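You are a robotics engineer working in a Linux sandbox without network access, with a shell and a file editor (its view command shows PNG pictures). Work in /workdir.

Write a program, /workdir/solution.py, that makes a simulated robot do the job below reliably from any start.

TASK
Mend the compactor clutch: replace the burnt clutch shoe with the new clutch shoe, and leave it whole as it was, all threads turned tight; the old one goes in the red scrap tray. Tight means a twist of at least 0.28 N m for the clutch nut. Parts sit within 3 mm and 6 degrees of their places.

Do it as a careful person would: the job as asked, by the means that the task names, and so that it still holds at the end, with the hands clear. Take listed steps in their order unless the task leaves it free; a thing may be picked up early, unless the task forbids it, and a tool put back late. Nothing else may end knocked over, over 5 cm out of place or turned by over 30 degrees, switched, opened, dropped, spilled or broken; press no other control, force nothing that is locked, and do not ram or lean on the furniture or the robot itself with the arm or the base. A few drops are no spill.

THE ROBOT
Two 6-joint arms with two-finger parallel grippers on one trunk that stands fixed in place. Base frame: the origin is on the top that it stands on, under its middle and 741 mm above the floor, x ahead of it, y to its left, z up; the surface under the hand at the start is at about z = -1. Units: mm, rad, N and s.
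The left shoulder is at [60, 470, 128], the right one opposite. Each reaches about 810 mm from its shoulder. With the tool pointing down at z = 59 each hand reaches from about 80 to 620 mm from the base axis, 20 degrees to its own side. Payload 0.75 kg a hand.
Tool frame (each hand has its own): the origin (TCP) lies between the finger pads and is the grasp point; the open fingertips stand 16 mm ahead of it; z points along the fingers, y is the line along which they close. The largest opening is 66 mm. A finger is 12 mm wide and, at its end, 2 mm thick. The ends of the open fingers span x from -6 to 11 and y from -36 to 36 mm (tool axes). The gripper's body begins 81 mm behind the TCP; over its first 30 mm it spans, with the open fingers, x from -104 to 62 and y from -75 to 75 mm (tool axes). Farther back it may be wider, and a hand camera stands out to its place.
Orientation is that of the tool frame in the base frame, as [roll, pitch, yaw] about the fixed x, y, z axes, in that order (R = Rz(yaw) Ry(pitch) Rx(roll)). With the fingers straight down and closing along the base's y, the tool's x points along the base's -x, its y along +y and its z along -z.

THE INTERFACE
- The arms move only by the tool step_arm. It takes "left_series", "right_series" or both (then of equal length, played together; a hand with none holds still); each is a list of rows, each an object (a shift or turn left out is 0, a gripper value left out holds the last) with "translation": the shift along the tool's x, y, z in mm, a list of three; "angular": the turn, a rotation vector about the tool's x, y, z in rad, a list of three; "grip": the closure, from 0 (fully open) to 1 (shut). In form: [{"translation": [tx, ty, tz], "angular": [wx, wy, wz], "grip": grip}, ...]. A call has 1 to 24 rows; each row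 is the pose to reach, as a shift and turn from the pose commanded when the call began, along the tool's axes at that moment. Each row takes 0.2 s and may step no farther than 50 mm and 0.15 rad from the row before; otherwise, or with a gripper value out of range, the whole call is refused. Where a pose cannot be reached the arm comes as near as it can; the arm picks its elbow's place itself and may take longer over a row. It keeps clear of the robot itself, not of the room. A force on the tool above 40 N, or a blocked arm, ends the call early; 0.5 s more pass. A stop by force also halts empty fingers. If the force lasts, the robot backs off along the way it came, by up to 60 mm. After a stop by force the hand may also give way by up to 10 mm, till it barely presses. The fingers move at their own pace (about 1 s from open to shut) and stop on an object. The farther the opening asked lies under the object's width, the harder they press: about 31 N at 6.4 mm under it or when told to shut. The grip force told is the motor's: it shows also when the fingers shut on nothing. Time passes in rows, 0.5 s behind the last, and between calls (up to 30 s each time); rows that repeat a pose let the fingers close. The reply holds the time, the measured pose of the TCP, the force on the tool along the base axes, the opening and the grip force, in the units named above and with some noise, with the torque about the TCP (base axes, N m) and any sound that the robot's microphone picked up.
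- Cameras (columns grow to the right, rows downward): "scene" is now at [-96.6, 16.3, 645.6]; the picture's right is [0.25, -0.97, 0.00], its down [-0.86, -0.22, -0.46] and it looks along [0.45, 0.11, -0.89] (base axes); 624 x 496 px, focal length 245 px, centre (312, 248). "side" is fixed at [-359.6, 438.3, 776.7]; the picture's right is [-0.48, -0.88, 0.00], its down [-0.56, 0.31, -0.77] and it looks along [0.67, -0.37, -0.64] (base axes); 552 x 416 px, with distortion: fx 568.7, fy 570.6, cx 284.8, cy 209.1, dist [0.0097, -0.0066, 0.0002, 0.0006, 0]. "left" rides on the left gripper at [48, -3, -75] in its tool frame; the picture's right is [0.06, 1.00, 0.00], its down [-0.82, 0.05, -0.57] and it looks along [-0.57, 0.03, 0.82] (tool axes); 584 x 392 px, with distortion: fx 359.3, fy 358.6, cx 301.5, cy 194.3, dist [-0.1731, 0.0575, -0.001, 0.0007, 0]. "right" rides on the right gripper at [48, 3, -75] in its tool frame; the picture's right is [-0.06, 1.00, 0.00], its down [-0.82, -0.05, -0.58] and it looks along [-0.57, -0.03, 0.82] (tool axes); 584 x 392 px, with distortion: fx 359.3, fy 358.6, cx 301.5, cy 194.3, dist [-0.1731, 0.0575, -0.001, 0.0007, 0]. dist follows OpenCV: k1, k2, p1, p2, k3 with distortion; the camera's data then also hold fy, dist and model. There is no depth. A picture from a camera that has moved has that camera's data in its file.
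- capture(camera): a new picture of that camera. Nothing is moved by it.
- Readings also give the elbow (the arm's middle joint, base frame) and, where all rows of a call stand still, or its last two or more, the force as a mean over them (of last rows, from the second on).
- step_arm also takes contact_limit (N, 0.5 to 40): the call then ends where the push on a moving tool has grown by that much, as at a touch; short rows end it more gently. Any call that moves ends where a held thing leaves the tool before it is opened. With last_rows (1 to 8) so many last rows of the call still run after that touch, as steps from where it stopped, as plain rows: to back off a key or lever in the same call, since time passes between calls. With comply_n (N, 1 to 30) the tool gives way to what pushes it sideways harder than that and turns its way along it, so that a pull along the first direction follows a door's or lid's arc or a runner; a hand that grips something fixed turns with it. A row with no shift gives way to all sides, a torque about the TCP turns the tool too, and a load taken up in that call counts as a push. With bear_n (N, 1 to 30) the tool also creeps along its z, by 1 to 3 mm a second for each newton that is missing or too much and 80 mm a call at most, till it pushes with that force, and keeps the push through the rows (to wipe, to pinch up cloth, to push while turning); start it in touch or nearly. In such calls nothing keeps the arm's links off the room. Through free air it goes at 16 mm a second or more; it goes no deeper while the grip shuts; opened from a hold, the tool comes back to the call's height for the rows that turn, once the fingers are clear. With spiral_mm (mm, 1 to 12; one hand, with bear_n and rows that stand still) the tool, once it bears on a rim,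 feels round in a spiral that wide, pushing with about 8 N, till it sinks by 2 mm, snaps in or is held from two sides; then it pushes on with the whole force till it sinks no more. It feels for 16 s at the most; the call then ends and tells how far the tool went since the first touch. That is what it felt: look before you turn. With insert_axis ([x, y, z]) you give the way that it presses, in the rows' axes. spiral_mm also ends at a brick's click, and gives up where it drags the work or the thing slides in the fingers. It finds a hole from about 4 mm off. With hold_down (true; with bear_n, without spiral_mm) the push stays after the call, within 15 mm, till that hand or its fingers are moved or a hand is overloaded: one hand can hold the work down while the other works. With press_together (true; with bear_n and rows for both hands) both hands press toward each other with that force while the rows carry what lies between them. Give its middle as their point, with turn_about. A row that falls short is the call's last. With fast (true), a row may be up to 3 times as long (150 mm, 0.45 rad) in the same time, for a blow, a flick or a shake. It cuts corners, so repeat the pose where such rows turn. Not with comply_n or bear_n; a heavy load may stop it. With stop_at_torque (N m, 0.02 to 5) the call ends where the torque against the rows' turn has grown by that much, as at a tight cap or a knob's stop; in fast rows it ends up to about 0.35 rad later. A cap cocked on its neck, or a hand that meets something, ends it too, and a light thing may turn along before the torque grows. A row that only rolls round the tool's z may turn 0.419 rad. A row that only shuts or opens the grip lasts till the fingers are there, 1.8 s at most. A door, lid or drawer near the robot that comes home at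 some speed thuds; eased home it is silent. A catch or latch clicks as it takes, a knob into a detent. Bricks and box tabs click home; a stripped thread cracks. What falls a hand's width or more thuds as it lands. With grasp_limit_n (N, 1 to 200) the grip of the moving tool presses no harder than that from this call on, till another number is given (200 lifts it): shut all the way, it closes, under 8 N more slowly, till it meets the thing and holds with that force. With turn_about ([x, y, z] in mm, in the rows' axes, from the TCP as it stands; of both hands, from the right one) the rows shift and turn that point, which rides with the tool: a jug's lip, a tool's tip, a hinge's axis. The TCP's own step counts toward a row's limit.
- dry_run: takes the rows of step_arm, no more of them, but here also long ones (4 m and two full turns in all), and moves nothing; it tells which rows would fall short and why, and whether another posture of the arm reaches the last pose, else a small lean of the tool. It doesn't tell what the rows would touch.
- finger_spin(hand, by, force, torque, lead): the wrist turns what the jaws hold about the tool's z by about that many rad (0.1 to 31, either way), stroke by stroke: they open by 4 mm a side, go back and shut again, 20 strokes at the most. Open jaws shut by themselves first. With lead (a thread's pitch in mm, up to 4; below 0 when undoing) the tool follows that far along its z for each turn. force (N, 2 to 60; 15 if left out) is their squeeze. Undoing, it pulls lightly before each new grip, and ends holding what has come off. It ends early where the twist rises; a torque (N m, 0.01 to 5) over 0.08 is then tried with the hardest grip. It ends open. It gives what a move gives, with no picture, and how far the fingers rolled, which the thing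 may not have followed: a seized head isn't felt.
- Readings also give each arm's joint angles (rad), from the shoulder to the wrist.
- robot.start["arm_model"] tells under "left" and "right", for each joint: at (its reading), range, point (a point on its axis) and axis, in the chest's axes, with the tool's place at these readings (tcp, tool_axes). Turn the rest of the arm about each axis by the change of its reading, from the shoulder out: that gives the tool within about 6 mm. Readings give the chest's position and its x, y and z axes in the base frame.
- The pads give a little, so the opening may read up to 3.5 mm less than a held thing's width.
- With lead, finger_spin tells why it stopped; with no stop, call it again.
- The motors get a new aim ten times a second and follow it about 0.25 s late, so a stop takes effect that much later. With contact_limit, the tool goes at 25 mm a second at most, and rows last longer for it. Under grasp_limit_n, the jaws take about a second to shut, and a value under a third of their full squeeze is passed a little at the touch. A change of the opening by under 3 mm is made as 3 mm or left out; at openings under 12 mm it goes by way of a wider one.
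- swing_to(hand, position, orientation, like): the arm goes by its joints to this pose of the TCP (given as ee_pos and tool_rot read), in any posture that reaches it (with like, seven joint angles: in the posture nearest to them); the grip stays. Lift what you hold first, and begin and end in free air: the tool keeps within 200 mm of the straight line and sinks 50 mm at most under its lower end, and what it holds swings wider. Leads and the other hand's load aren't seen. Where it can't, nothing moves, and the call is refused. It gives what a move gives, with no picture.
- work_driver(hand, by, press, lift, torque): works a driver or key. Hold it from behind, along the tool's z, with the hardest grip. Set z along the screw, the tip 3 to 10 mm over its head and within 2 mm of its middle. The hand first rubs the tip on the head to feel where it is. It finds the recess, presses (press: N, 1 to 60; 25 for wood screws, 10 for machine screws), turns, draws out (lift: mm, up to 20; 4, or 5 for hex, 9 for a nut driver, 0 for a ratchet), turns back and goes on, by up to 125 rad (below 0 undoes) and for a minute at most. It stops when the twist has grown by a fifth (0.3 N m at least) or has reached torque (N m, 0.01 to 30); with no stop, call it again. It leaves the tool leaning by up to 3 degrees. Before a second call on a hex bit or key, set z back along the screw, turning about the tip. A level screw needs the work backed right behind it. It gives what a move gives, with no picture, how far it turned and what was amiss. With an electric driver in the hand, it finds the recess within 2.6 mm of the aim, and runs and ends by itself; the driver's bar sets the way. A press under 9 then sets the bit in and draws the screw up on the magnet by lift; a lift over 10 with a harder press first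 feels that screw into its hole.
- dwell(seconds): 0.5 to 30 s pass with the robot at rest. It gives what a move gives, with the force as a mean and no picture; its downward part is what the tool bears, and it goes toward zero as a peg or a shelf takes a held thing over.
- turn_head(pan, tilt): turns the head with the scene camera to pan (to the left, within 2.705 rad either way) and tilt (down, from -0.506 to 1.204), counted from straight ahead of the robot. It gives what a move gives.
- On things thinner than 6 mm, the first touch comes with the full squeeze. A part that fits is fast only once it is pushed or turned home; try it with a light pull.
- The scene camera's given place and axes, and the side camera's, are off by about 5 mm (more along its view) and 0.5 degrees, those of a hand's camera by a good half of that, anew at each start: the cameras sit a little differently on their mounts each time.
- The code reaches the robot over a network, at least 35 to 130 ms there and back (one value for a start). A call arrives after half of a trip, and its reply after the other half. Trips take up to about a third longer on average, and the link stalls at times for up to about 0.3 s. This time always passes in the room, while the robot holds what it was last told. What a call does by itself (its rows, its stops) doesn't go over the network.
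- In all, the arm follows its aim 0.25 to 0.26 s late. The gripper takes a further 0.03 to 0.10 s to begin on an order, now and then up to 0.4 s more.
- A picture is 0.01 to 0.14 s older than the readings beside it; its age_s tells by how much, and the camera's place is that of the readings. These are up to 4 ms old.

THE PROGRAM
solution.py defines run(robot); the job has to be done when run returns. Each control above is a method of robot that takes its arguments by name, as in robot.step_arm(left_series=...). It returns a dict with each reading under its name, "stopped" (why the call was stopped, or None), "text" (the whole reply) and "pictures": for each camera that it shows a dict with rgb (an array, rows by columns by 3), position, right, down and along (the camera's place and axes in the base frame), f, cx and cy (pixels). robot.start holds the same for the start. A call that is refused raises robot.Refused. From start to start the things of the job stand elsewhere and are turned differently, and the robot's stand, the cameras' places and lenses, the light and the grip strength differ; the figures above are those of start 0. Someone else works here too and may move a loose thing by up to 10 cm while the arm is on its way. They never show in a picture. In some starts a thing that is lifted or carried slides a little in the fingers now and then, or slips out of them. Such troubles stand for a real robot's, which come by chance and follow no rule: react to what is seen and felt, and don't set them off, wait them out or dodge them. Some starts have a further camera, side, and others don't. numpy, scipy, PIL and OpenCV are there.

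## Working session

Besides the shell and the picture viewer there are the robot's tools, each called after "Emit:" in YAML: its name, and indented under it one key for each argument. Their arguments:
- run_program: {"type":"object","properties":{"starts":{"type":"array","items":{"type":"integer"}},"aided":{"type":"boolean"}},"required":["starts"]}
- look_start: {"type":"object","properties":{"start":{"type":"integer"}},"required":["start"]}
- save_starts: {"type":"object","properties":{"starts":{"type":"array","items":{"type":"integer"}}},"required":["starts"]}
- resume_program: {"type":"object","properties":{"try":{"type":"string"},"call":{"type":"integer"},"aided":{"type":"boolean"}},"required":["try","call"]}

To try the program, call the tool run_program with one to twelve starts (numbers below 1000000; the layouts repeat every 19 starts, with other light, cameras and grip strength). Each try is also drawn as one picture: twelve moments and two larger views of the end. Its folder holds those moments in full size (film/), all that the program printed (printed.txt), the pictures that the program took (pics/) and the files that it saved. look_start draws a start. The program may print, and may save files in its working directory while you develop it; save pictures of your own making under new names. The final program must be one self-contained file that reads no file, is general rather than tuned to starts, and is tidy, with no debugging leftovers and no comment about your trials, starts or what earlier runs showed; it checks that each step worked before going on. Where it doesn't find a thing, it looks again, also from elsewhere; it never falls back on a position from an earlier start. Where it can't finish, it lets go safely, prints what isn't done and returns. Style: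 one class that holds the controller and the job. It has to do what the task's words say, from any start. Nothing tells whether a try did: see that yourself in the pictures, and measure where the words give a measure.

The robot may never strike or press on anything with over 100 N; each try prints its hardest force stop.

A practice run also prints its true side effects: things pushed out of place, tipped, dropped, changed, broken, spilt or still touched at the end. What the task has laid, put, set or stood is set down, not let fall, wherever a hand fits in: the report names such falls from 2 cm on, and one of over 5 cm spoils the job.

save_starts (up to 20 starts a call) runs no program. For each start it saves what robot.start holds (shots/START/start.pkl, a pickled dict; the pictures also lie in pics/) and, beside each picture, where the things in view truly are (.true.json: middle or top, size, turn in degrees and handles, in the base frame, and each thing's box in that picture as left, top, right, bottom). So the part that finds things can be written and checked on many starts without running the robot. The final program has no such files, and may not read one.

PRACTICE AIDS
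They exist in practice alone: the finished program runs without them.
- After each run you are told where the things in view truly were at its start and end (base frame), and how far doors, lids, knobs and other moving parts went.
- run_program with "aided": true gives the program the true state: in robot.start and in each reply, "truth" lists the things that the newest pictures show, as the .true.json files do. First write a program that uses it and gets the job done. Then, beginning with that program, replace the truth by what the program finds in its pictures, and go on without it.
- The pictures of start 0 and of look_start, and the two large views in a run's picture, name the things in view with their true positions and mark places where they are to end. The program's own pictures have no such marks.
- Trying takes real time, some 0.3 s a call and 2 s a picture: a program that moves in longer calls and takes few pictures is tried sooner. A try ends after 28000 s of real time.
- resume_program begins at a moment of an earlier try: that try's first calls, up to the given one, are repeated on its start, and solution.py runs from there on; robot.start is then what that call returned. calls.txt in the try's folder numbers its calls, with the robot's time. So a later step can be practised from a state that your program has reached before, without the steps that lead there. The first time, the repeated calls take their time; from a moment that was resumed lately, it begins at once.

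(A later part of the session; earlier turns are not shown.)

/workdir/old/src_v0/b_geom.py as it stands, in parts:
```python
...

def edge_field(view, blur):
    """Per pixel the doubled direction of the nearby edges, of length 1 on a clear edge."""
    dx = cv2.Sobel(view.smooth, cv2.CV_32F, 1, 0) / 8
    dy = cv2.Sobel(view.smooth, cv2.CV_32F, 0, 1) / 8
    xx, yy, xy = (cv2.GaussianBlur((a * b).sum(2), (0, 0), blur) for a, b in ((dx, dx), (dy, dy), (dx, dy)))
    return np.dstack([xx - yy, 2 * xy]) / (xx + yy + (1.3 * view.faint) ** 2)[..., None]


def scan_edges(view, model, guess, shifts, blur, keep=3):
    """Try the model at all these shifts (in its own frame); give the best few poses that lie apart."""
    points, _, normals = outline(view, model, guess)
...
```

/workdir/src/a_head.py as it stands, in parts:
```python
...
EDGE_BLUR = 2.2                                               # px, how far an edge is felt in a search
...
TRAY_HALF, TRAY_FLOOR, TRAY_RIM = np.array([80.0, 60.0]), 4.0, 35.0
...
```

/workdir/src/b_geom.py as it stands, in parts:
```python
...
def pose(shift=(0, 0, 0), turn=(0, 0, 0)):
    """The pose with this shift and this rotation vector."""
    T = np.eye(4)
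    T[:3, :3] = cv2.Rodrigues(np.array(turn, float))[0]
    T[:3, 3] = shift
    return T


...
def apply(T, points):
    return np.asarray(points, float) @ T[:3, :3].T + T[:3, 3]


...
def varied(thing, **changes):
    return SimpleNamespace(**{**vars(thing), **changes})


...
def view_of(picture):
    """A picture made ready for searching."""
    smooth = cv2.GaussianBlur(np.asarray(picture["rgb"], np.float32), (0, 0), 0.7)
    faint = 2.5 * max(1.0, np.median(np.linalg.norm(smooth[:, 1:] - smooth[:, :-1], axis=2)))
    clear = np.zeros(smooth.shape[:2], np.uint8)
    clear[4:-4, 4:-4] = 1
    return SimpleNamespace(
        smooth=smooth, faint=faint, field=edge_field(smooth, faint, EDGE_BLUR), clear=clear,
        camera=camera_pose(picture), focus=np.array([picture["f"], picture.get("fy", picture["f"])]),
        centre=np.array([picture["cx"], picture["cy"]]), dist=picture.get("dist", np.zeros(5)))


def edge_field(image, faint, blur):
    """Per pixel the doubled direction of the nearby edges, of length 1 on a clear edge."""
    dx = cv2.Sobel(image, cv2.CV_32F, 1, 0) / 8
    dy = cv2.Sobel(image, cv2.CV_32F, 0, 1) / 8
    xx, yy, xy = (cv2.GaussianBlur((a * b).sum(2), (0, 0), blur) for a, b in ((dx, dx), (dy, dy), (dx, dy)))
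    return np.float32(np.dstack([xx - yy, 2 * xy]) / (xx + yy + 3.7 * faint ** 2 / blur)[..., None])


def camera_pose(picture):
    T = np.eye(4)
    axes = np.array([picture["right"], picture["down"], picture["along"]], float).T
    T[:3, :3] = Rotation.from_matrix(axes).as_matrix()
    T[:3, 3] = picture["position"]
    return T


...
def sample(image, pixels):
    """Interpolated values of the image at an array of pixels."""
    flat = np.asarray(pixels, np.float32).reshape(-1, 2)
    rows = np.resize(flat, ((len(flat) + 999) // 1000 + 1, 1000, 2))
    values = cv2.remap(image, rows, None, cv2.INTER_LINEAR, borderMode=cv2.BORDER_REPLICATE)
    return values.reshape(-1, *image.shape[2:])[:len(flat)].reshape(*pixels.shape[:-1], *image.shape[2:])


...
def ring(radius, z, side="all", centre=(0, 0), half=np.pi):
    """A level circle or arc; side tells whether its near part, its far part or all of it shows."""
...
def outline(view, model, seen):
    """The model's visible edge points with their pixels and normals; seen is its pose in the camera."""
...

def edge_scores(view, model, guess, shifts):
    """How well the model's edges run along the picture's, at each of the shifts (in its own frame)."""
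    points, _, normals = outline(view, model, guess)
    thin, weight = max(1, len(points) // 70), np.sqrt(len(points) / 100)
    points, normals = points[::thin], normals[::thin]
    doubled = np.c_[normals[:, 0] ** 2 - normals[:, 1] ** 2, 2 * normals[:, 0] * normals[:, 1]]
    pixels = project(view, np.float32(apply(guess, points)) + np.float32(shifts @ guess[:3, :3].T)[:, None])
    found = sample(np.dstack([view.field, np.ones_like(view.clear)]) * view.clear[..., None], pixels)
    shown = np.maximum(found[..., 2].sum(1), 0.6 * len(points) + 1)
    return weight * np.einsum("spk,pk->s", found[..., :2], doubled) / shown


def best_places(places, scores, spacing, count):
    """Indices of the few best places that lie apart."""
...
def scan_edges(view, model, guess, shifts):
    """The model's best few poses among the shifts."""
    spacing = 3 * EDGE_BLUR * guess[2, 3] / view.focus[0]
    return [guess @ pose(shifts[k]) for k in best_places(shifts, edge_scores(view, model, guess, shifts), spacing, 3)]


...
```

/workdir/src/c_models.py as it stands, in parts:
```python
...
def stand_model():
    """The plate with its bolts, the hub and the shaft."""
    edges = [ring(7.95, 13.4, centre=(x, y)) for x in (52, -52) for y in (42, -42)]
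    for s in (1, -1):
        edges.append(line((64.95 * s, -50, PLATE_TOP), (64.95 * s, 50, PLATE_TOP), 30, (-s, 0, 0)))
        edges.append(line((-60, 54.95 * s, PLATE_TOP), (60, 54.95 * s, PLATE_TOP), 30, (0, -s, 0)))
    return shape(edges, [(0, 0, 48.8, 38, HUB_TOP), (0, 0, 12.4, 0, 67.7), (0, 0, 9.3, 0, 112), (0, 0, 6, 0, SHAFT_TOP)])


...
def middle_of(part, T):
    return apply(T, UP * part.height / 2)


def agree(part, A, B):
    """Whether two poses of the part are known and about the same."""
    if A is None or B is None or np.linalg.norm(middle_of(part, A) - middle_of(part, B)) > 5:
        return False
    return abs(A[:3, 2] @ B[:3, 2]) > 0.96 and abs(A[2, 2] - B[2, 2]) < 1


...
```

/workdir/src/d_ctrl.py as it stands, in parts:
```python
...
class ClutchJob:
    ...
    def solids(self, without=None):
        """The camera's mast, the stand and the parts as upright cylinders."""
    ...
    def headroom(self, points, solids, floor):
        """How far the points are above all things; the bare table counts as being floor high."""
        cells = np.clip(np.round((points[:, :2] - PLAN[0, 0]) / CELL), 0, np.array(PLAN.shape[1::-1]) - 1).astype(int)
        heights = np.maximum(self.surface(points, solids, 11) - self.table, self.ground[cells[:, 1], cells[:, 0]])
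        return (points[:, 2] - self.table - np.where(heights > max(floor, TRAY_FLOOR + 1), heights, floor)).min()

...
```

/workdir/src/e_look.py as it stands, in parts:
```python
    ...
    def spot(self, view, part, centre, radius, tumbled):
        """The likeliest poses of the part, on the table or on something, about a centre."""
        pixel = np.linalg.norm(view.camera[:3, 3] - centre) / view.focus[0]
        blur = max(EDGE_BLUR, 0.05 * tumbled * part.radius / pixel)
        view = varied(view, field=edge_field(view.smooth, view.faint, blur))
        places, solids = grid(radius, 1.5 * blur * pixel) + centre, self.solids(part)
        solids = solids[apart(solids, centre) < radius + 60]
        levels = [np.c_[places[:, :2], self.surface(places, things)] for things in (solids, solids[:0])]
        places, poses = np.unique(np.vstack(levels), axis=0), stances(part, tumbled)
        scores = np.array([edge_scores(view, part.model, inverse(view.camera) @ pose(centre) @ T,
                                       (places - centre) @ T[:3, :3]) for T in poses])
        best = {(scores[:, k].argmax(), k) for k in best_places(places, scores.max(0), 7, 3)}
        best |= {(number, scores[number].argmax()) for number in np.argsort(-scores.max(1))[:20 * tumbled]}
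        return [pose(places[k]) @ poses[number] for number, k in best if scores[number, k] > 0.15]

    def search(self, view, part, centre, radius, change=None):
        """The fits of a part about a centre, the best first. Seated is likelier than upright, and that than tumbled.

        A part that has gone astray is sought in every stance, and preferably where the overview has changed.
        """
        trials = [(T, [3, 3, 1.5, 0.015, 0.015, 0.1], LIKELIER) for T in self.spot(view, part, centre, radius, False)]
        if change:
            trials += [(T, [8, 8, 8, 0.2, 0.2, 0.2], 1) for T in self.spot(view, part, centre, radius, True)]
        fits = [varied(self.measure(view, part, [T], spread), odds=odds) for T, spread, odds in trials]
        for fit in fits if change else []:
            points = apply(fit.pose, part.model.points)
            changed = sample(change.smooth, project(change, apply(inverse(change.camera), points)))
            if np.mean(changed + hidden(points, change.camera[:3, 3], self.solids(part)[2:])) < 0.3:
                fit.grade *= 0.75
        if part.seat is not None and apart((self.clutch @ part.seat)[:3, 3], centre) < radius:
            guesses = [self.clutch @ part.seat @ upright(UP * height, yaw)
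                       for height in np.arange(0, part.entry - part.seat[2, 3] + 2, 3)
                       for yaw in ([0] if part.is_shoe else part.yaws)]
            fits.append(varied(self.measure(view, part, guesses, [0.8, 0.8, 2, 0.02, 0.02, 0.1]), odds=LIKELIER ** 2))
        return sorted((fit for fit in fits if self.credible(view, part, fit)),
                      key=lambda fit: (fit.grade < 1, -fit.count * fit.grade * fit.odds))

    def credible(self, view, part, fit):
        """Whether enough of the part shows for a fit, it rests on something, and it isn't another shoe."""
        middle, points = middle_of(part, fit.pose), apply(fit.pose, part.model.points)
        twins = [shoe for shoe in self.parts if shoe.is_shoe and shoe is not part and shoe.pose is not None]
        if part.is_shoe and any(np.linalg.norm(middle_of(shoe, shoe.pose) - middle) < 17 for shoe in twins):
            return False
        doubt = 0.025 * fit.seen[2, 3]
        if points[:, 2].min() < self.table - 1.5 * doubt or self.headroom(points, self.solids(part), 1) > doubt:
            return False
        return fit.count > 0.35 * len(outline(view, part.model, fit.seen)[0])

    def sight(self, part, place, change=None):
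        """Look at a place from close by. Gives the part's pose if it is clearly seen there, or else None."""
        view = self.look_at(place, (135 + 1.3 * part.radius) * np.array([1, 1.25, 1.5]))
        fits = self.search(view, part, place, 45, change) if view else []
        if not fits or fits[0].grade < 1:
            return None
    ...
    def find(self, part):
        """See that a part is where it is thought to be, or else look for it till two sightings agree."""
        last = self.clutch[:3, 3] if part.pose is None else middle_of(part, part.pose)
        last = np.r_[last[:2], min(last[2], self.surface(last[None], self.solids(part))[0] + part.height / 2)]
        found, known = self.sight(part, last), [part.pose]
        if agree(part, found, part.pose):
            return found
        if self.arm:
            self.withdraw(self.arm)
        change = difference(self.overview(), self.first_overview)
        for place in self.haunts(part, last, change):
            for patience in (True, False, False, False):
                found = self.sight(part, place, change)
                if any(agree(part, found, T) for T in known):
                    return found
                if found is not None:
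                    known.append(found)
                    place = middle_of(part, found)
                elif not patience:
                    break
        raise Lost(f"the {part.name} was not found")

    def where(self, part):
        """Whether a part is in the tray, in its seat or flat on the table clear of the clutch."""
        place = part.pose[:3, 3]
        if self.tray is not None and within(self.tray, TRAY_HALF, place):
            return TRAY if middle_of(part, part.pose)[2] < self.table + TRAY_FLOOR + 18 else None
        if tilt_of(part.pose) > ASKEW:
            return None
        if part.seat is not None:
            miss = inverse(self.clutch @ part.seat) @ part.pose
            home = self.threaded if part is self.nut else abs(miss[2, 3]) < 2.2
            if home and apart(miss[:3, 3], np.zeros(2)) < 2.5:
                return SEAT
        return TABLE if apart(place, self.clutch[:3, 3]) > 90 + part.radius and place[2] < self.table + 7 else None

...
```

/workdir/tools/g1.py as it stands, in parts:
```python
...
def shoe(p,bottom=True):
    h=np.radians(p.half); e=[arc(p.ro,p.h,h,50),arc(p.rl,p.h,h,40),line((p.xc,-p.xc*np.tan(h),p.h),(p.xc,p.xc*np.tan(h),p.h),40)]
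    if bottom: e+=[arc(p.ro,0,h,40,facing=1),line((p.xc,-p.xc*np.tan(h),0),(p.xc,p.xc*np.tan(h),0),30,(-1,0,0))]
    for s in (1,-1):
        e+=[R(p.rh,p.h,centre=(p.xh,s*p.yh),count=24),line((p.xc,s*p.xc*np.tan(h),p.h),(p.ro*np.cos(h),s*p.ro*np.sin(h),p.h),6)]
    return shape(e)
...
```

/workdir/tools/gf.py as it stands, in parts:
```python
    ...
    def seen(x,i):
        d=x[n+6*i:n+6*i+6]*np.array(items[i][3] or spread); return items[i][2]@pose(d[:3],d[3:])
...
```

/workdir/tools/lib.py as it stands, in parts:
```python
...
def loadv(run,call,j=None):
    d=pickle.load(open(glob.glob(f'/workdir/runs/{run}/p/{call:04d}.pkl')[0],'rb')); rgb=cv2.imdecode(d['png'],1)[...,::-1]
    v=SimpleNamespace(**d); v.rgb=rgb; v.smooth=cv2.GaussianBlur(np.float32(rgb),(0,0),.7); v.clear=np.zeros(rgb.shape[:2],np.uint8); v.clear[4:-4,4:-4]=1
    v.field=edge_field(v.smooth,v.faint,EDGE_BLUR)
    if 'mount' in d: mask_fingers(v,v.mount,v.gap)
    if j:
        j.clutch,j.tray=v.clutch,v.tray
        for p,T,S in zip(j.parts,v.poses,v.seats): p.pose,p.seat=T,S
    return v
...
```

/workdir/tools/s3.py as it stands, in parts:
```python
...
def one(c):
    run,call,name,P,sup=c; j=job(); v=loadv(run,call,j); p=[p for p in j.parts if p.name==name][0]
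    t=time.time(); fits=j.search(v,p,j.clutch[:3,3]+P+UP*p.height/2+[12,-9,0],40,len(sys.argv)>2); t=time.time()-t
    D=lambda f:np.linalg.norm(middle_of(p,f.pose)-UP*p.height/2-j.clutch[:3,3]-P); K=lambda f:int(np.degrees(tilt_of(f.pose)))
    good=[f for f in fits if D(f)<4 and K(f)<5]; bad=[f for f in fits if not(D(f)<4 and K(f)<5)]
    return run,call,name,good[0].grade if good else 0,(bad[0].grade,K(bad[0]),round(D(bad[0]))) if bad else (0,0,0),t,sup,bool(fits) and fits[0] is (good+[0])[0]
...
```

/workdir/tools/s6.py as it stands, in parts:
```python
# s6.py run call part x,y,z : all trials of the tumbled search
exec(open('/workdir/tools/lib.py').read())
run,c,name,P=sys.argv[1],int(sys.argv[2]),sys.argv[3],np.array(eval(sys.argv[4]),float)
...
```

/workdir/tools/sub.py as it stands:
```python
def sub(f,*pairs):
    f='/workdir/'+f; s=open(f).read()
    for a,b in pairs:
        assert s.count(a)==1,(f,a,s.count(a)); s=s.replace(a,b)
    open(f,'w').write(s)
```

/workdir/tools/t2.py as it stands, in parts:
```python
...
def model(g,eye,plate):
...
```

```bash
cd /workdir && python3 - <<'E'
exec(open('tools/sub.py').read())
s=open('src/b_geom.py').read(); i=s.index('def edge_field('); k=s.index('def camera_pose(')
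s=s[:i]+'''def edge_field(view, blur):
    """Per pixel the doubled direction of the nearby edges, of length 1 on a clear edge, and whether it is in sight."""
    dx = cv2.Sobel(view.smooth, cv2.CV_32F, 1, 0) / 8
    dy = cv2.Sobel(view.smooth, cv2.CV_32F, 0, 1) / 8
    xx, yy, xy = (cv2.GaussianBlur((a * b).sum(2), (0, 0), blur) for a, b in ((dx, dx), (dy, dy), (dx, dy)))
    scale = xx + yy + 3.7 * view.faint ** 2 / blur
    return np.float32(np.dstack([xx - yy, 2 * xy, scale]) * (view.clear / scale)[..., None])


'''+s[k:]; open('src/b_geom.py','w').write(s)
sub('src/b_geom.py',('''        smooth=smooth, faint=faint, field=edge_field(smooth, faint, EDGE_BLUR), clear=clear,
        camera=camera_pose(picture), focus=np.array([picture["f"], picture.get("fy", picture["f"])]),
''','''        smooth=smooth, faint=faint, clear=clear, camera=camera_pose(picture),
        focus=np.array([picture["f"], picture.get("fy", picture["f"])]),
'''),
('def edge_scores(view, model,','def edge_scores(view, field, model,'),
('sample(np.dstack([view.field, np.ones_like(view.clear)]) * view.clear[..., None], pixels)','sample(field, pixels)'),
('''    spacing = 3 * EDGE_BLUR * guess[2, 3] / view.focus[0]
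    return [guess @ pose(shifts[k]) for k in best_places(shifts, edge_scores(view, model, guess, shifts), spacing, 3)]
''','''    scores = edge_scores(view, edge_field(view, EDGE_BLUR), model, guess, shifts)
    spacing = 3 * EDGE_BLUR * guess[2, 3] / view.focus[0]
    return [guess @ pose(shifts[k]) for k in best_places(shifts, scores, spacing, 3)]
'''))
sub('src/e_look.py',('        view = varied(view, field=edge_field(view.smooth, view.faint, blur))\n','        field = edge_field(view, blur)\n'),('edge_scores(view, part.model,','edge_scores(view, field, part.model,'))
sub('tools/lib.py',("    v.field=edge_field(v.smooth,v.faint,EDGE_BLUR)\n",""))
E
python3 tools/d2.py '032_*' > view/d2.txt 2>&1; cat view/d2.txt
```

```text
235
11 136 nut off5 g1.61 n58 err2 t91 sd1.0% edge4 at -249,-93,10
11 138 nut off2 g1.47 n84 err2 t89 sd0.8% edge16 at -249,-92,10
12 132 nut off84 g1.05 n39 err102 t55 sd1.8% edge3 at 31,-56,17
12 137 nut off55 g1.18 n36 err102 t48 sd1.6% edge2 at 27,-52,20
12 154 nut off97 g1.08 n46 err96 t32 sd1.4% edge67 at 26,-61,16
12 163 nut off174 g1.02 n38 err186 t58 sd1.7% edge3 at 65,30,31
15 194 washer off193 g1.31 n56 err174 t121 sd2.0% edge2 at 66,-23,16
15 199 washer off182 g1.04 n50 err208 t110 sd2.7% edge3 at 49,51,27
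15 202 washer off204 g1.14 n51 err199 t112 sd1.9% edge2 at 46,43,17
15 236 washer off0 g1.41 n111 err1 t0 sd0.4% edge39 at -90,-101,3
15 240 washer off0 g1.37 n107 err0 t0 sd0.4% edge38 at -89,-101,4
15 408 cover off195 g1.01 n57 err187 t71 sd1.3% edge0 at 66,-8,52
15 439 cover off3 g1.26 n203 err6 t7 sd1.8% edge61 at -71,-133,20
15 441 cover off6 g1.24 n184 err0 t8 sd1.2% edge53 at -71,-129,15
17 191 nut off173 g1.25 n51 err201 t22 sd1.7% edge72 at 28,-61,19
17 707 burnt shoe off66 g1.20 n62 err115 t73 sd2.0% edge0 at 3,11,47
17 709 burnt shoe off97 g1.47 n30 err102 t90 sd2.5% edge6 at -14,7,51
17 713 burnt shoe off130 g1.21 n41 err120 t49 sd3.1% edge6 at 2,-15,37
17 717 burnt shoe off34 g1.30 n192 err2 t0 sd0.3% edge67 at -105,31,11
17 719 burnt shoe off2 g1.20 n164 err2 t0 sd0.4% edge57 at -105,31,10
17 967 new shoe off20 g1.32 n204 err3 t90 sd0.2% edge57 at -206,115,12
17 969 new shoe off1 g1.38 n197 err3 t90 sd0.3% edge39 at -207,115,11
17 1243 sheave off35 g1.30 n151 err3 t16 sd0.9% edge45 at 17,-89,20
17 1245 sheave off44 g1.33 n148 err5 t16 sd0.9% edge33 at 19,-87,21
17 1250 sheave off88 g1.00 n34 err100 t87 sd3.7% edge7 at -47,-11,40
17 1254 sheave off68 g1.06 n51 err100 t76 sd1.5% edge1 at 55,0,45
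17 1256 sheave off92 g1.02 n36 err125 t89 sd0.8% edge7 at 17,-4,113
17 1273 sheave off91 g1.02 n41 err145 t12 sd0.8% edge7 at -11,6,125
3 103 nut off41 g1.61 n112 err0 t90 sd0.6% edge29 at -15,-95,10
3 116 nut off23 g1.59 n103 err1 t90 sd0.7% edge27 at -15,-96,11
3 118 nut off51 g1.12 n33 err5 t60 sd1.7% edge3 at -16,-92,6
3 121 nut off54 g1.04 n30 err18 t39 sd2.3% edge4 at -9,-80,17
3 125 nut off38 g1.52 n110 err0 t89 sd0.6% edge50 at -15,-96,10
3 139 nut off73 g1.02 n66 err69 t14 sd0.8% edge44 at 42,-57,15
3 149 nut off42 g1.55 n82 err1 t90 sd0.8% edge27 at -14,-95,10
3 175 nut off85 g1.14 n46 err72 t73 sd1.3% edge2 at 50,-67,21
3 235 nut off28 g1.42 n90 err1 t89 sd0.7% edge11 at -14,-96,11
3 239 nut off1 g1.34 n73 err1 t89 sd0.8% edge7 at -14,-96,11
3 337 sheave off19 g1.34 n166 err1 t0 sd0.2% edge51 at 6,-242,11
3 339 sheave off0 g1.38 n169 err1 t0 sd0.2% edge56 at 6,-242,12
3 855 drum off43 g1.39 n264 err0 t0 sd0.1% edge52 at -230,115,29
3 857 drum off0 g1.36 n255 err0 t0 sd0.1% edge58 at -230,115,29
3 987 washer off4 g1.40 n111 err1 t0 sd0.6% edge55 at -202,-108,3
3 989 washer off2 g1.45 n114 err1 t0 sd0.3% edge56 at -202,-108,3
3 1065 nut off48 g1.09 n36 err34 t40 sd1.7% edge1 at 42,-63,21
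3 1072 nut off120 g1.02 n45 err138 t54 sd1.4% edge3 at -56,5,8
3 1082 nut off104 g1.00 n51 err156 t87 sd0.8% edge9 at -6,0,125
3 1091 nut off40 g1.58 n106 err1 t90 sd0.7% edge21 at 40,-95,11
3 1093 nut off38 g1.58 n92 err1 t90 sd0.8% edge27 at 40,-95,10
3 1095 nut off2 g1.36 n72 err1 t89 sd0.8% edge8 at 39,-96,11
3 1098 nut off21 g1.49 n102 err1 t89 sd0.5% edge41 at 40,-95,10
8 316 burnt shoe off42 g0.98 n156 err2 t90 sd0.3% edge23 at 78,207,9
8 318 burnt shoe off26 g0.79 n105 err44 t63 sd1.1% edge5 at 121,194,19
8 320 burnt shoe off27 g1.32 n87 err8 t73 sd0.7% edge0 at 86,207,16
8 323 burnt shoe off10 g1.15 n156 err2 t89 sd0.4% edge17 at 79,207,9
8 325 burnt shoe off4 g1.06 n60 err44 t56 sd1.4% edge5 at 123,212,14
8 327 burnt shoe off0 g1.28 n92 err12 t96 sd0.6% edge6 at 72,207,21
```

```bash
cd /workdir && python3 - <<'E'
exec(open('tools/sub.py').read())
sub('src/a_head.py',('''TRAY_HALF,''','''BOLTS = np.array([(x, y, 13.4) for x in (52, -52) for y in (42, -42)])
TRAY_HALF,'''))
sub('src/c_models.py',('''[ring(7.95, 13.4, centre=(x, y)) for x in (52, -52) for y in (42, -42)]''','''[ring(7.95, z, centre=(x, y)) for x, y, z in BOLTS]'''))
s=open('src/e_look.py').read()
def cut(a,b,new):
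    global s
    i=s.index('    def '+a+'('); k=s.index('    def '+b+'('); s=s[:i]+new+s[k:]
cut('credible','sight','''    def credible(self, view, part, fit):
        """Whether a fit is to no lookalike, rests on something, and shows enough of the part and not just its edge."""
        middle, points = middle_of(part, fit.pose), apply(fit.pose, part.model.points)
        shoes = [shoe for shoe in self.parts if shoe.is_shoe and shoe is not part and shoe.pose is not None]
        twins = [middle_of(shoe, shoe.pose) for shoe in shoes if part.is_shoe]
        twins += list(apply(self.clutch, BOLTS)) if part is self.nut else []
        if any(np.linalg.norm(twin - middle) < 15 for twin in twins):
            return False
        doubt = 0.025 * fit.seen[2, 3]
        if points[:, 2].min() < self.table - 1.5 * doubt or self.headroom(points, self.solids(part), 1) > doubt:
            return False
        ray = middle - view.camera[:3, 3]
        return (abs(fit.pose[:3, 2] @ ray) > 0.2 * np.linalg.norm(ray)
                and fit.count > 0.35 * len(outline(view, part.model, fit.seen)[0]))

''')
s=s.replace('''            for patience in (True, False, False, False):
                found = self.sight(part, place, change)
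                if any(agree(part, found, T) for T in known):
                    return found
                if found is not None:
                    known.append(found)
                    place = middle_of(part, found)
                elif not patience:
                    break
''','''            looks, allowed = 0, 2
            while looks < min(allowed, 5):
                found, looks = self.sight(part, place, change), looks + 1
                if any(agree(part, found, T) for T in known):
                    return found
                if found is not None:
                    known.append(found)
                    place, allowed = middle_of(part, found), looks + 3
''')
open('src/e_look.py','w').write(s)
E
sed -i 's/,40,len(sys.argv)>2)/,45)/' tools/s3.py; ./build.sh dev/juggle.py; timeout 500 python3 tools/s3.py '028_*' | cut -c1-130 | head -24
```

```text
burnt shoe 21 good [1.11 1.11 1.12 1.21] bad [0.88 0.86 0.78 0.66] t 0.8
cover 32 good [1.2  1.22 1.22 1.28] bad [0.83 0.65 0.64 0.  ] t 0.4
drum 33 good [1.29 1.31 1.32 1.36] bad [0.69 0.66 0.65 0.  ] t 0.5
new shoe 22 good [0.   0.   1.11 1.4 ] bad [0.94 0.9  0.81 0.65] t 0.8
nut 34 good [0.   0.   0.   1.43] bad [1.54 1.53 1.53 0.8 ] t 0.4
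sheave 31 good [1.27 1.28 1.28 1.36] bad [0 0 0 0] t 0.3
washer 30 good [1.24 1.26 1.26 1.37] bad [0.89 0.83 0.82 0.63] t 0.2
('028_start1', 384, 'new shoe') 0.00 bad 0.00 lie0 d0 oldsup 0.73 False
('028_start1', 420, 'new shoe') 0.00 bad 0.70 lie1 d12 oldsup 0.78 False
('028_start14', 599, 'nut') 0.00 bad 1.53 lie0 d8 oldsup 0.55 False
('028_start2', 591, 'nut') 0.00 bad 1.53 lie0 d10 oldsup 0.52 False
('028_start3', 562, 'nut') 0.00 bad 1.46 lie0 d8 oldsup 0.58 False
('028_start4', 558, 'nut') 0.00 bad 1.54 lie0 d10 oldsup 0.57 False
('028_start5', 589, 'nut') 0.00 bad 1.48 lie0 d9 oldsup 0.57 False
('028_start5', 599, 'nut') 0.00 bad 1.52 lie0 d8 oldsup 0.56 False
```

Emit:
run_program:
  starts: [8,11,12,15,17,5]
  aided: true

```text
start 8: the program ran to its end; ended at 1652 s after 773 calls; force stops 0; side effects: none; picture: runs/033_start8/film.png
truly, at the start (base frame, mm): clutch shoe middle [52.0, -192.0, 5.0], turned 58.0 degrees; clutch drum middle [274.0, -63.0, 74.0], turned -104.0 degrees; belt sheave middle [274.0, -63.0, 92.0], turned -104.0 degrees; cup washer middle [274.0, -63.0, 108.0], turned -104.0 degrees; clutch nut middle [274.0, -63.0, 117.0], turned -104.0 degrees; red scrap tray top [426.0, 207.0, -1.0], turned -100.0 degrees; leaflet middle [527.0, -230.0, 128.0], turned -107.0 degrees; spanner middle [320.0, -307.0, 14.0], turned -104.0 degrees; scrap tray middle [426.0, 207.0, 13.0], turned -100.0 degrees
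truly, at the end (base frame, mm): 
Stopped, as the drum is not on the table: dropped on purpose. Not done: take off the drum; take off the cover; put the burnt shoe in the scrap tray; fit the new shoe; fit the cover; fit the drum; fit the sheave; fit the washer; screw the nut on and tighten it.

start 11: the program ran to its end; ended at 1431 s after 763 calls; force stops 0; side effects: none; picture: runs/033_start11/film.png
truly, at the start (base frame, mm): clutch shoe middle [354.0, -232.0, 0.0], turned 166.0 degrees; clutch drum middle [310.0, -66.0, 69.0], turned -89.0 degrees; belt sheave middle [310.0, -66.0, 87.0], turned -89.0 degrees; cup washer middle [310.0, -66.0, 103.0], turned -89.0 degrees; clutch nut middle [310.0, -66.0, 115.0], turned -139.0 degrees; red scrap tray top [382.0, 236.0, -6.0], turned -85.0 degrees; spanner middle [420.0, -288.0, 9.0], turned -88.0 degrees; scrap tray middle [382.0, 236.0, 8.0], turned -85.0 degrees; leaflet middle [606.0, 15.0, 123.0], turned -88.0 degrees
truly, at the end (base frame, mm): clutch shoe middle [358.0, -234.0, 0.0], turned 165.0 degrees; clutch shoe middle [330.0, -98.0, 46.0], turned -59.0 degrees; clutch shoe middle [328.0, -32.0, 46.0], turned 61.0 degrees; shoe cover middle [297.0, -229.0, 1.0], turned 94.0 degrees; clutch drum middle [67.0, -140.0, 20.0], turned -145.0 degrees; belt sheave middle [240.0, -235.0, 1.0], turned -88.0 degrees; cup washer middle [181.0, -171.0, -6.0], turned 9.0 degrees; clutch nut middle [274.0, -194.0, -5.0], turned -116.0 degrees; burnt clutch shoe middle [271.0, -66.0, 46.0], turned -179.0 degrees; red scrap tray top [382.0, 236.0, -6.0], turned -85.0 degrees; spanner middle [420.0, -288.0, 9.0], turned -88.0 degrees; scrap tray middle [382.0, 236.0, 8.0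], turned -85.0 degrees
Stopped, as the cover is not on the table: the cover slipped from the fingers. Not done: take off the cover; put the burnt shoe in the scrap tray; fit the new shoe; fit the cover; fit the drum; fit the sheave; fit the washer; screw the nut on and tighten it.

start 12: the program ran to its end; ended at 2159 s after 1133 calls; force stops 0; side effects: cc washer was dropped, not set down; cc burnt was dropped, not set down; cc pulley was dropped, not set down; picture: runs/033_start12/film.png
truly, at the start (base frame, mm): clutch shoe middle [134.0, -227.0, 4.0], turned 48.0 degrees; clutch drum middle [267.0, -47.0, 73.0], turned -105.0 degrees; belt sheave middle [267.0, -47.0, 91.0], turned -105.0 degrees; cup washer middle [267.0, -47.0, 107.0], turned -105.0 degrees; clutch nut middle [267.0, -47.0, 116.0], turned -105.0 degrees; red scrap tray top [420.0, 222.0, -2.0], turned -101.0 degrees; leaflet middle [488.0, -207.0, 127.0], turned -100.0 degrees; spanner middle [311.0, -292.0, 13.0], turned -104.0 degrees; scrap tray middle [420.0, 222.0, 11.0], turned -101.0 degrees
truly, at the end (base frame, mm): clutch shoe middle [229.0, -38.0, 50.0], turned 165.0 degrees; clutch shoe middle [294.0, -20.0, 50.0], turned 45.0 degrees; shoe cover middle [267.0, -47.0, 69.0], turned -41.0 degrees; clutch drum middle [267.0, -47.0, 73.0], turned 54.0 degrees; belt sheave middle [267.0, -47.0, 91.0], turned 180.0 degrees; cup washer middle [267.0, -48.0, 107.0], turned -81.0 degrees; clutch nut middle [267.0, -47.0, 116.0], turned -166.0 degrees; burnt clutch shoe middle [422.0, 220.0, 8.0], turned -100.0 degrees; red scrap tray top [421.0, 222.0, -2.0], turned -101.0 degrees; spanner middle [311.0, -292.0, 13.0], turned -105.0 degrees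; leaflet middle [488.0, -207.0, 127.0], turned -100.0 degrees; scrap tray middle [421.0, 222.0, 11.0], turned -101.0 degrees

start 15: the program ran to its end; ended at 1504 s after 733 calls; force stops 0; side effects: none; picture: runs/033_start15/film.png
truly, at the start (base frame, mm): clutch shoe middle [342.0, 54.0, 9.0], turned 109.0 degrees; clutch drum middle [337.0, -71.0, 78.0], turned -76.0 degrees; belt sheave middle [337.0, -71.0, 96.0], turned -76.0 degrees; cup washer middle [337.0, -71.0, 112.0], turned -76.0 degrees; clutch nut middle [337.0, -71.0, 124.0], turned -112.0 degrees; red scrap tray top [342.0, 240.0, 3.0], turned -72.0 degrees; scrap tray middle [342.0, 240.0, 17.0], turned -72.0 degrees; spanner middle [494.0, -263.0, 18.0], turned -76.0 degrees; leaflet middle [630.0, -18.0, 132.0], turned -68.0 degrees
truly, at the end (base frame, mm): clutch shoe middle [342.0, 54.0, 9.0], turned 109.0 degrees; clutch shoe middle [364.0, -98.0, 55.0], turned -46.0 degrees; clutch shoe middle [348.0, -34.0, 55.0], turned 74.0 degrees; shoe cover middle [337.0, -71.0, 74.0], turned -76.0 degrees; clutch drum middle [397.0, -293.0, 29.0], turned -94.0 degrees; belt sheave middle [195.0, -268.0, 10.0], turned -79.0 degrees; cup washer middle [326.0, -180.0, 3.0], turned -28.0 degrees; clutch nut middle [223.0, -162.0, 4.0], turned 29.0 degrees; burnt clutch shoe middle [300.0, -80.0, 55.0], turned -166.0 degrees; red scrap tray top [342.0, 240.0, 3.0], turned -72.0 degrees; scrap tray middle [342.0, 240.0, 17.0], turned -72.0 degrees; spanner middle [495.0, -263.0, 18.0], turned -76.0 degrees
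Stopped, as the drum is not on the table: dropped on purpose. Not done: take off the drum; take off the cover; put the burnt shoe in the scrap tray; fit the new shoe; fit the cover; fit the drum; fit the sheave; fit the washer; screw the nut on and tighten it.

start 17: the program ran to its end; ended at 2257 s after 1182 calls; force stops 0; side effects: none; picture: runs/033_start17/film.png
truly, at the start (base frame, mm): clutch shoe middle [8.0, -205.0, 1.0], turned -81.0 degrees; clutch drum middle [229.0, -188.0, 70.0], turned -103.0 degrees; belt sheave middle [229.0, -188.0, 88.0], turned -103.0 degrees; cup washer middle [229.0, -188.0, 104.0], turned -103.0 degrees; clutch nut middle [229.0, -188.0, 114.0], turned 157.0 degrees; red scrap tray top [377.0, 86.0, -5.0], turned -99.0 degrees; leaflet middle [467.0, -362.0, 123.0], turned -109.0 degrees; spanner middle [279.0, -431.0, 10.0], turned -103.0 degrees
truly, at the end (base frame, mm): clutch shoe middle [192.0, -178.0, 47.0], turned 166.0 degrees; clutch drum middle [230.0, -187.0, 70.0], turned -55.0 degrees; belt sheave middle [230.0, -187.0, 88.0], turned -126.0 degrees; cup washer middle [230.0, -187.0, 104.0], turned 55.0 degrees; clutch nut middle [229.0, -188.0, 113.0], turned 130.0 degrees; burnt clutch shoe middle [379.0, 78.0, 5.0], turned 80.0 degrees; red scrap tray top [377.0, 86.0, -5.0], turned -99.0 degrees; spanner middle [283.0, -432.0, 10.0], turned -103.0 degrees; leaflet middle [467.0, -362.0, 123.0], turned -109.0 degrees

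start 5: the program ran to its end; ended at 2604 s after 1281 calls; force stops 0; side effects: none; picture: runs/033_start5/film.png
truly, at the start (base frame, mm): clutch shoe middle [462.0, 39.0, 9.0], turned 75.0 degrees; clutch drum middle [361.0, -63.0, 78.0], turned -88.0 degrees; belt sheave middle [361.0, -63.0, 96.0], turned -88.0 degrees; cup washer middle [361.0, -63.0, 112.0], turned -88.0 degrees; clutch nut middle [361.0, -63.0, 123.0], turned 106.0 degrees; red scrap tray top [431.0, 239.0, 3.0], turned -84.0 degrees; spanner middle [473.0, -284.0, 18.0], turned -88.0 degrees; scrap tray middle [431.0, 239.0, 16.0], turned -84.0 degrees; leaflet middle [644.0, -123.0, 132.0], turned -93.0 degrees
truly, at the end (base frame, mm): clutch shoe middle [322.0, -64.0, 55.0], turned -178.0 degrees; clutch drum middle [361.0, -63.0, 78.0], turned -24.0 degrees; belt sheave middle [361.0, -62.0, 96.0], turned -133.0 degrees; cup washer middle [361.0, -63.0, 112.0], turned 149.0 degrees; clutch nut middle [361.0, -63.0, 121.0], turned 124.0 degrees; burnt clutch shoe middle [438.0, 238.0, 13.0], turned 100.0 degrees; red scrap tray top [431.0, 239.0, 3.0], turned -84.0 degrees; spanner middle [473.0, -284.0, 18.0], turned -88.0 degrees; scrap tray middle [431.0, 239.0, 16.0], turned -84.0 degrees
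```

```bash
cd /workdir && cat > tools/jg.sh <<'E'
#!/bin/bash
# jg.sh pattern [n]: juggle digest; quick, exact finds of flat parts are left out
for d in /workdir/runs/$1; do echo "== $(basename $d) $(grep END $d/log.txt) drops $(grep -c DROP $d/log.txt)"; grep -E "TROUBLE|!!|FOUND" $d/log.txt | grep -vE "torque grew|on purpose|thud|left the tool|calls (1[0-9]|[0-9]) .* t[0-3] true t(0|1|180) err [0-4]\." | sed -e 's/  */ /g' -e 's/|.*//' -e 's/TROUBLE in //' | awk '{k=$2 $3; if(k!=p||$2!="!!")print; p=k}' | cut -c1-100 | head -${2:-16}; done
E
chmod +x tools/jg.sh; tools/jg.sh '033_*'
```

```text
== 033_start11 [763] END real 1217 cpu 143 drops 5
[183] FOUND washer calls 17 [ -54. -122. 5.] t179
[220] FOUND washer calls 9 [-121. -101. 20.] t89 true t90 err 0.8
[258] FOUND washer calls 13 [-231. -85. 18.] t90 true t90 err 3.6
[296] FOUND washer calls 10 [ -13. -232. 18.] t91 true t90 err 2.6
[338] FOUND washer calls 13 [-118. -107. 18.] t91 true t90 err 3.7
[360] !! force [-1. -9.3 18.7]
[381] FOUND washer calls 17 [-182. -139. 18.] t90 true t90 err 2.7
[403] !! force [-2.3 -5.8 18.2]
[508] FOUND drum calls 24 [-243. -72. 29.] t0 true t0 err 2.7
[567] FOUND cover calls 28 [ -15. -162. 12.] t166 true t166 err 1.9
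[581] grasp the fingers did not close on the cover 
[593] FOUND cover calls 9 [ -16. -163. 12.] t166 true t166 err 1.2
[605] grasp the fingers did not close on the cover 
[617] FOUND cover calls 9 [ -16. -160. 13.] t167 true t167 err 1.6
[632] grasp the fingers did not close on the cover 
[644] FOUND cover calls 9 [ -18. -164. 12.] t165 true t166 err 1.2
== 033_start12 [1133] END real 1844 cpu 273 drops 12
[250] FOUND sheave calls 21 [ -77. -260. 12.] t1 true t180 err 0.8
[294] FOUND drum calls 10 [ -49. -117. 30.] t0
[361] FOUND cover calls 10 [ -33. -150. 9.] t0
[416] FOUND burnt shoe calls 25 [-102. 108. 10.] t90
[455] FOUND burnt shoe calls 10 [-53. 222. 10.] t1
[503] FOUND new shoe calls 10 [-132. -180. 11.] t1
[535] FOUND new shoe calls 15 [-111. -29. 10.] t1
[604] FOUND cover calls 15 [ 6. -142. 13.] t4
[672] FOUND drum calls 12 [-32. 0. 91.] t50
[783] FOUND sheave calls 9 [ -21. -139. 12.] t0
[847] FOUND washer calls 12 [-143. -69. 3.] t0
[913] FOUND nut calls 16 [-32. -87. 6.] t0
[929] grasp the fingers did not close on the nut 
[951] grasp the fingers did not close on the nut 
[973] grasp the fingers did not close on the nut 
== 033_start15 [733] END real 1217 cpu 117 drops 4
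[98] FOUND nut calls 11 [ -4. -81. 10.] t91 true t90 err 1.7
[107] !! force [-8.6 -9.3 13.1]
[107] settle something is in the way of the right hand 
[121] FOUND nut calls 13 [ -5. -81. 11.] t91 true t90 err 2.2
[258] FOUND sheave calls 32 [-141. -197. 11.] t1 true t0 err 0.8
[398] FOUND drum calls 109 [ 68. -297. 28.] t180
[442] FOUND drum calls 18 [-213. -32. 31.] t179 true t180 err 1.5
[488] FOUND drum calls 18 [ 56. -291. 32.] t150 true t150 err 2.7
[532] FOUND drum calls 17 [-208. -36. 30.] t180
[575] FOUND drum calls 15 [-309. -104. 29.] t179 true t180 err 3.1
[618] FOUND drum calls 15 [ 232. -462. 27.] t180 true t180 err 3.1
[664] FOUND drum calls 14 [ 87. -183. 29.] t180 true t180 err 1.5
[705] FOUND drum calls 12 [-244. -120. 30.] t180 true t180 err 0.5
== 033_start17 [1182] END real 1897 cpu 243 drops 12
[124] FOUND nut calls 22 [200. 160. 9.] t90 true t90 err 2.1
[315] FOUND drum calls 12 [ 9. -251. 43.] t15 true t15 err 2.3
[388] FOUND cover calls 14 [ 21. -389. 23.] t17 true t17 err 4.3
[407] !! force [-4.4 2.9 18.1]
[609] FOUND cover calls 23 [-102. -141. 8.] t0 true t0 err 2.3
[784] FOUND sheave calls 14 [-156. -11. 17.] t7 true t8 err 3.3
[851] FOUND washer calls 14 [-125. 55. 6.] t179 true t180 err 3.9
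[898] FOUND washer calls 16 [-58. 131. 20.] t90 true t90 err 2.7
[1019] FOUND nut calls 25 [ 37. 184. 11.] t91 true t90 err 3.8
== 033_start5 [1281] END real 2266 cpu 450 drops 12
[116] FOUND nut calls 10 [-113. -84. 5.] t0
[150] FOUND washer calls 10 [ -56. -136. 4.] t0
[201] FOUND sheave calls 25 [ 58. -196. 17.] t6
[271] FOUND drum calls 10 [ 14. -196. 31.] t0
[309] FOUND cover calls 10 [-135. -168. 8.] t1
[350] FOUND burnt shoe calls 14 [-95. 34. 10.] t90
[394] FOUND burnt shoe calls 14 [-215. 29. 11.] t1
[468] FOUND new shoe calls 14 [ 12. 136. 11.] t89
[507] FOUND new shoe calls 14 [-140. 39. 11.] t90
[549] FOUND new shoe calls 13 [ -61. -281. 12.] t90
[590] FOUND new shoe calls 13 [-219. 114. 12.] t90
[636] FOUND new shoe calls 13 [-284. -89. 8.] t90
[673] FOUND new shoe calls 12 [-200. 105. 11.] t0
[739] FOUND cover calls 10 [-124. -154. 8.] t0
[811] FOUND drum calls 11 [ 22. -109. 38.] t7
[885] FOUND sheave calls 9 [-0. 0. 98.] t0
== 033_start8 [773] END real 1388 cpu 189 drops 4
[194] FOUND washer calls 13 [ -45. -138. 21.] t89 true t90 err 1.5
[303] FOUND washer calls 83 [-140. -206. 4.] t0 true t0 err 1.2
[340] FOUND sheave calls 12 [ -5. -33. 118.] t90 true t90 err 3.8
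[379] FOUND sheave calls 10 [-101. -92. 11.] t0
[443] FOUND drum calls 29 [ -20. -128. 28.] t177
[486] FOUND drum calls 15 [ 71. -464. 33.] t155
[527] FOUND drum calls 15 [ -3. -605. 30.] t180
[572] FOUND drum calls 19 [ 98. -424. 34.] t150
[611] FOUND drum calls 14 [ 17. -553. 30.] t180
[653] FOUND drum calls 15 [ 150. -448. 34.] t151
[697] FOUND drum calls 14 [ 63. -494. 30.] t180
[742] FOUND drum calls 17 [ 28. -641. 29.] t180
```

```bash
cd /workdir && L(){ awk -F'[][]' -v a=$2 -v b=$3 '$2>=a && $2<=b' runs/$1/log.txt | grep -E "$4" | sed -e 's/  */ /g' -e 's/ (<.*>) -> / -> /' -e 's/ -> None//' | cut -c1-${5:-165}; }; L 033_start11 220 410 "plan|slide to \(-20|held|let_go"; echo;  L 033_start5 468 670 "plan|slide to \(-20|held|let_go"
```

```text
[221] plan washer on the table -> (right grip(w8 back[0. 1. 0.] rest34 c3.1) on the table <[ 96. -145.8 1.6] y-0 t34.0>) | r [-159.8 -116.9 57.9] t1.2 F[-0.5 -2.1 0.
[234] held [ 2.95 4.03 17.4 ] t90.1 change [0. 0. 0.] [0. 0. 0.] False
[241] slide to (-20) -> -20.66 | r [-229.8 -81.9 23.7] t56.0 F[-0.5 -0.6 0.2] Tz-0.03 gap6.6/21.2 part[-217.7 -78.5 10.6]
[243] let_go | r [-230.1 -82. 23.4] t55.9 F[ 0.5 -0.3 -0.6] Tz-0.01 gap17.6/0.5
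[259] plan washer on the table -> (right grip(w8 back[-0.08 1. 0. ] rest34 c3.1) on the table <[ 307.8 -313.8 1.6] y1 t34.0>) | r [-235.2 -131.6 74.9] t0.1 F[ 0. 1.2
[275] held [-1.12 4.74 17.39] t90.1 change [0. 0. 0.] [0. 0. 0.] False
[282] slide to (-20) -> -18.61 | r [ -13. -233.8 26.3] t56.1 F[-0.4 0.3 -0.3] Tz-0.01 gap6.6/20.6 part[ -5.3 -242.8 12.6]
[284] let_go | r [ -12.5 -233.3 26.3] t56.1 F[-0.1 0.9 -0.5] Tz0.02 gap17.6/0.3
[297] plan washer on the table -> (right grip(w8 back[-0.08 1. 0. ] rest34 c3.1) on the table <[ 219.8 -185.8 1.6] y1 t34.0>) | r [ -58.8 -225.5 75.4] t0.5 F[-0.2 -0
[313] held [-1.91 3.93 18.54] t91.0 change [-1.4 0.19 1.02] [ 0.99 -0.14 0.07] True
[321] slide to (-20) -> -12.73 | r [-107.1 -110.9 22.9] t57.1 F[-1.1 -7.7 12.5] Tz0.65 gap6.2/21.2 part[ -94.1 -114.8 9.5]
[323] let_go | r [-107.1 -110.9 23. ] t57.1 F[ 1.2 -0.6 1.1] Tz-0.04 gap18.3/0.5
[339] plan washer on the table -> (right grip(w8 back[0. 1. 0.] rest34 c3.1) on the table <[ 144. -205.8 1.6] y-0 t34.0>) | r [-108.2 -152.1 72.7] t0.2 F[-1.2 -1.4 1
[352] held [ 3.64 5.05 14.84] t92.3 change [ 2.06 0.8 -2.46] [ 2.35 -1.85 -0.03] True
[360] slide to (-20) -> -8.67 | r [-180.1 -132.3 25.5] t58.5 F[-1. -9.3 18.7] Tz0.94 gap6.6/21.1 part[-170.1 -136.2 13.6]
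[362] let_go | r [-180.2 -132.3 25.6] t58.5 F[0.2 0.5 3.4] Tz-0.06 gap18.7/0.4
[382] plan washer on the table -> (right grip(w8 back[0.08 1. 0. ] rest34 c3.0) on the table <[ 204.2 -173.8 1.6] y-1 t34.0>) | r [-219.1 -164.7 71.3] t0.4 F[ 0.5 -1
[395] held [ 9.75 3.73 18.32] t90.7 change [ 1.9 -0.37 1.35] [ 0.45 -1.76 -0.11] True
[403] slide to (-20) -> -11.97 | r [-122.6 -92.5 23.2] t57.0 F[-2.3 -5.8 18.2] Tz0.65 gap7.4/21.0 part[-109.9 -103.4 10.3]
[405] let_go | r [-122.6 -92.4 23.2] t57.2 F[0.5 1.2 3.4] Tz-0.02 gap17.6/0.3

[469] plan new shoe on the clutch -> (left grip(w20 back[ 0.99 -0. 0.12] rest27 c2.9) on the table <[228.6 -8. 3.5] y-0 t27.1>) | l [ 4.7 188.9 79.6] t0.9 F[-1.8 2.8
[483] held [ 5.83 9.25 14.32] t84.3 change [ 3.08 -1.39 -4.1 ] [-1.17 -0.94 2.71] True
[489] slide to (-20) -> -0.35 | l [-124.1 58.6 25. ] t57.5 F[-3.2 6. 7.3] Tz0.42 gap20.0/30.5 part[-133.3 56. 9.7]
[491] let_go | l [-123.9 57.7 26. ] t57.9 F[ 0.9 -1. 0.3] Tz-0.01 gap30.0/0.3
[508] plan new shoe on the clutch -> (right grip(w20 back[ 0.99 -0. 0.12] rest27 c2.9) on the table <[ 308.6 -356. 3.5] y-0 t27.1>) | l [-198. 24.9 85.3] t0.3 F[-1. 
[526] held [ 2.53 -9.21 15.29] t84.4 change [-0.22 0.79 -2.61] [ 1.07 -0.98 -2.22] True
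[532] slide to (-20) -> 0.81 | r [ -52.7 -307.4 26.8] t57.5 F[-4.8 -0.3 13.7] Tz-0.47 gap20.0/30.2 part[ -56. -299.6 10.9]
[534] let_go | r [ -52.6 -307.5 27.1] t57.5 F[-0.6 0.2 -0.7] Tz0.03 gap30.0/0.2
[550] plan new shoe on the clutch -> (right grip(w20 back[ 0.99 -0. 0.12] rest27 c2.9) on the table <[160.6 44. 3.5] y-0 t27.1>) | r [ -93.3 -231.3 85.7] t0.6 F[-1. 
[566] held [ 2.77 -9.27 13.98] t83.7 change [ 0.43 -0.01 -3.22] [ 0.73 -0.78 -2.3 ] True
[573] slide to (-20) -> -2.77 | r [-192.4 103.1 22.6] t56.9 F[-2.5 -8.1 10.3] Tz-0.72 gap19.8/30.1 part[-199.7 103.4 7.3]
[575] let_go | r [-193.2 103.3 23.9] t57.3 F[-1.4 -1.2 0.2] Tz-0.04 gap30.0/0.2
[591] plan new shoe on the clutch -> (right grip(w20 back[ 1. -0. 0.] rest34 c3.0) on the table <[ 93.6 -156. 4.6] y-0 t34.0>) | l [-236.5 168.1 90.9] t0.7 F[ 0.1 -1
[613] held [ 1.9 -10.06 14.96] t90.2 change [ 0.22 -1.16 0.24] [-0.1 -0.35 0.49] True
[619] slide to (-20) -> -4.34 | r [-259.9 -99.4 24.7] t56.5 F[-1.6 -6.4 13.5] Tz-0.59 gap20.0/30.0 part[-266.8 -97.5 8. ]
[621] let_go | r [-259.7 -99. 24.7] t56.5 F[-0.1 -2.1 4.1] Tz-0.08 gap30.0/0.0
[637] plan new shoe on the clutch -> (right grip(w20 back[ 0.99 -0. 0.12] rest27 c2.9) on the table <[160.6 44. 3.5] y-0 t27.1>) | r [-293. -145.5 89.9] t0.8 F[ 0.6 
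[650] held [ 4.89 -9.24 13.3 ] t83.7 change [ 1.56 0.66 -5.1 ] [ 0.49 -0.79 -1.33] True
[657] slide to (-20) -> -2.74 | r [-191.5 105.2 22.3] t56.8 F[-1.3 -4.7 8.4] Tz-0.53 gap19.8/30.0 part[-199.3 103.8 7.3]
[659] let_go | r [-191.3 106.1 22.5] t56.8 F[-0.7 1.5 1.3] Tz0.02 gap30.0/0.5
```

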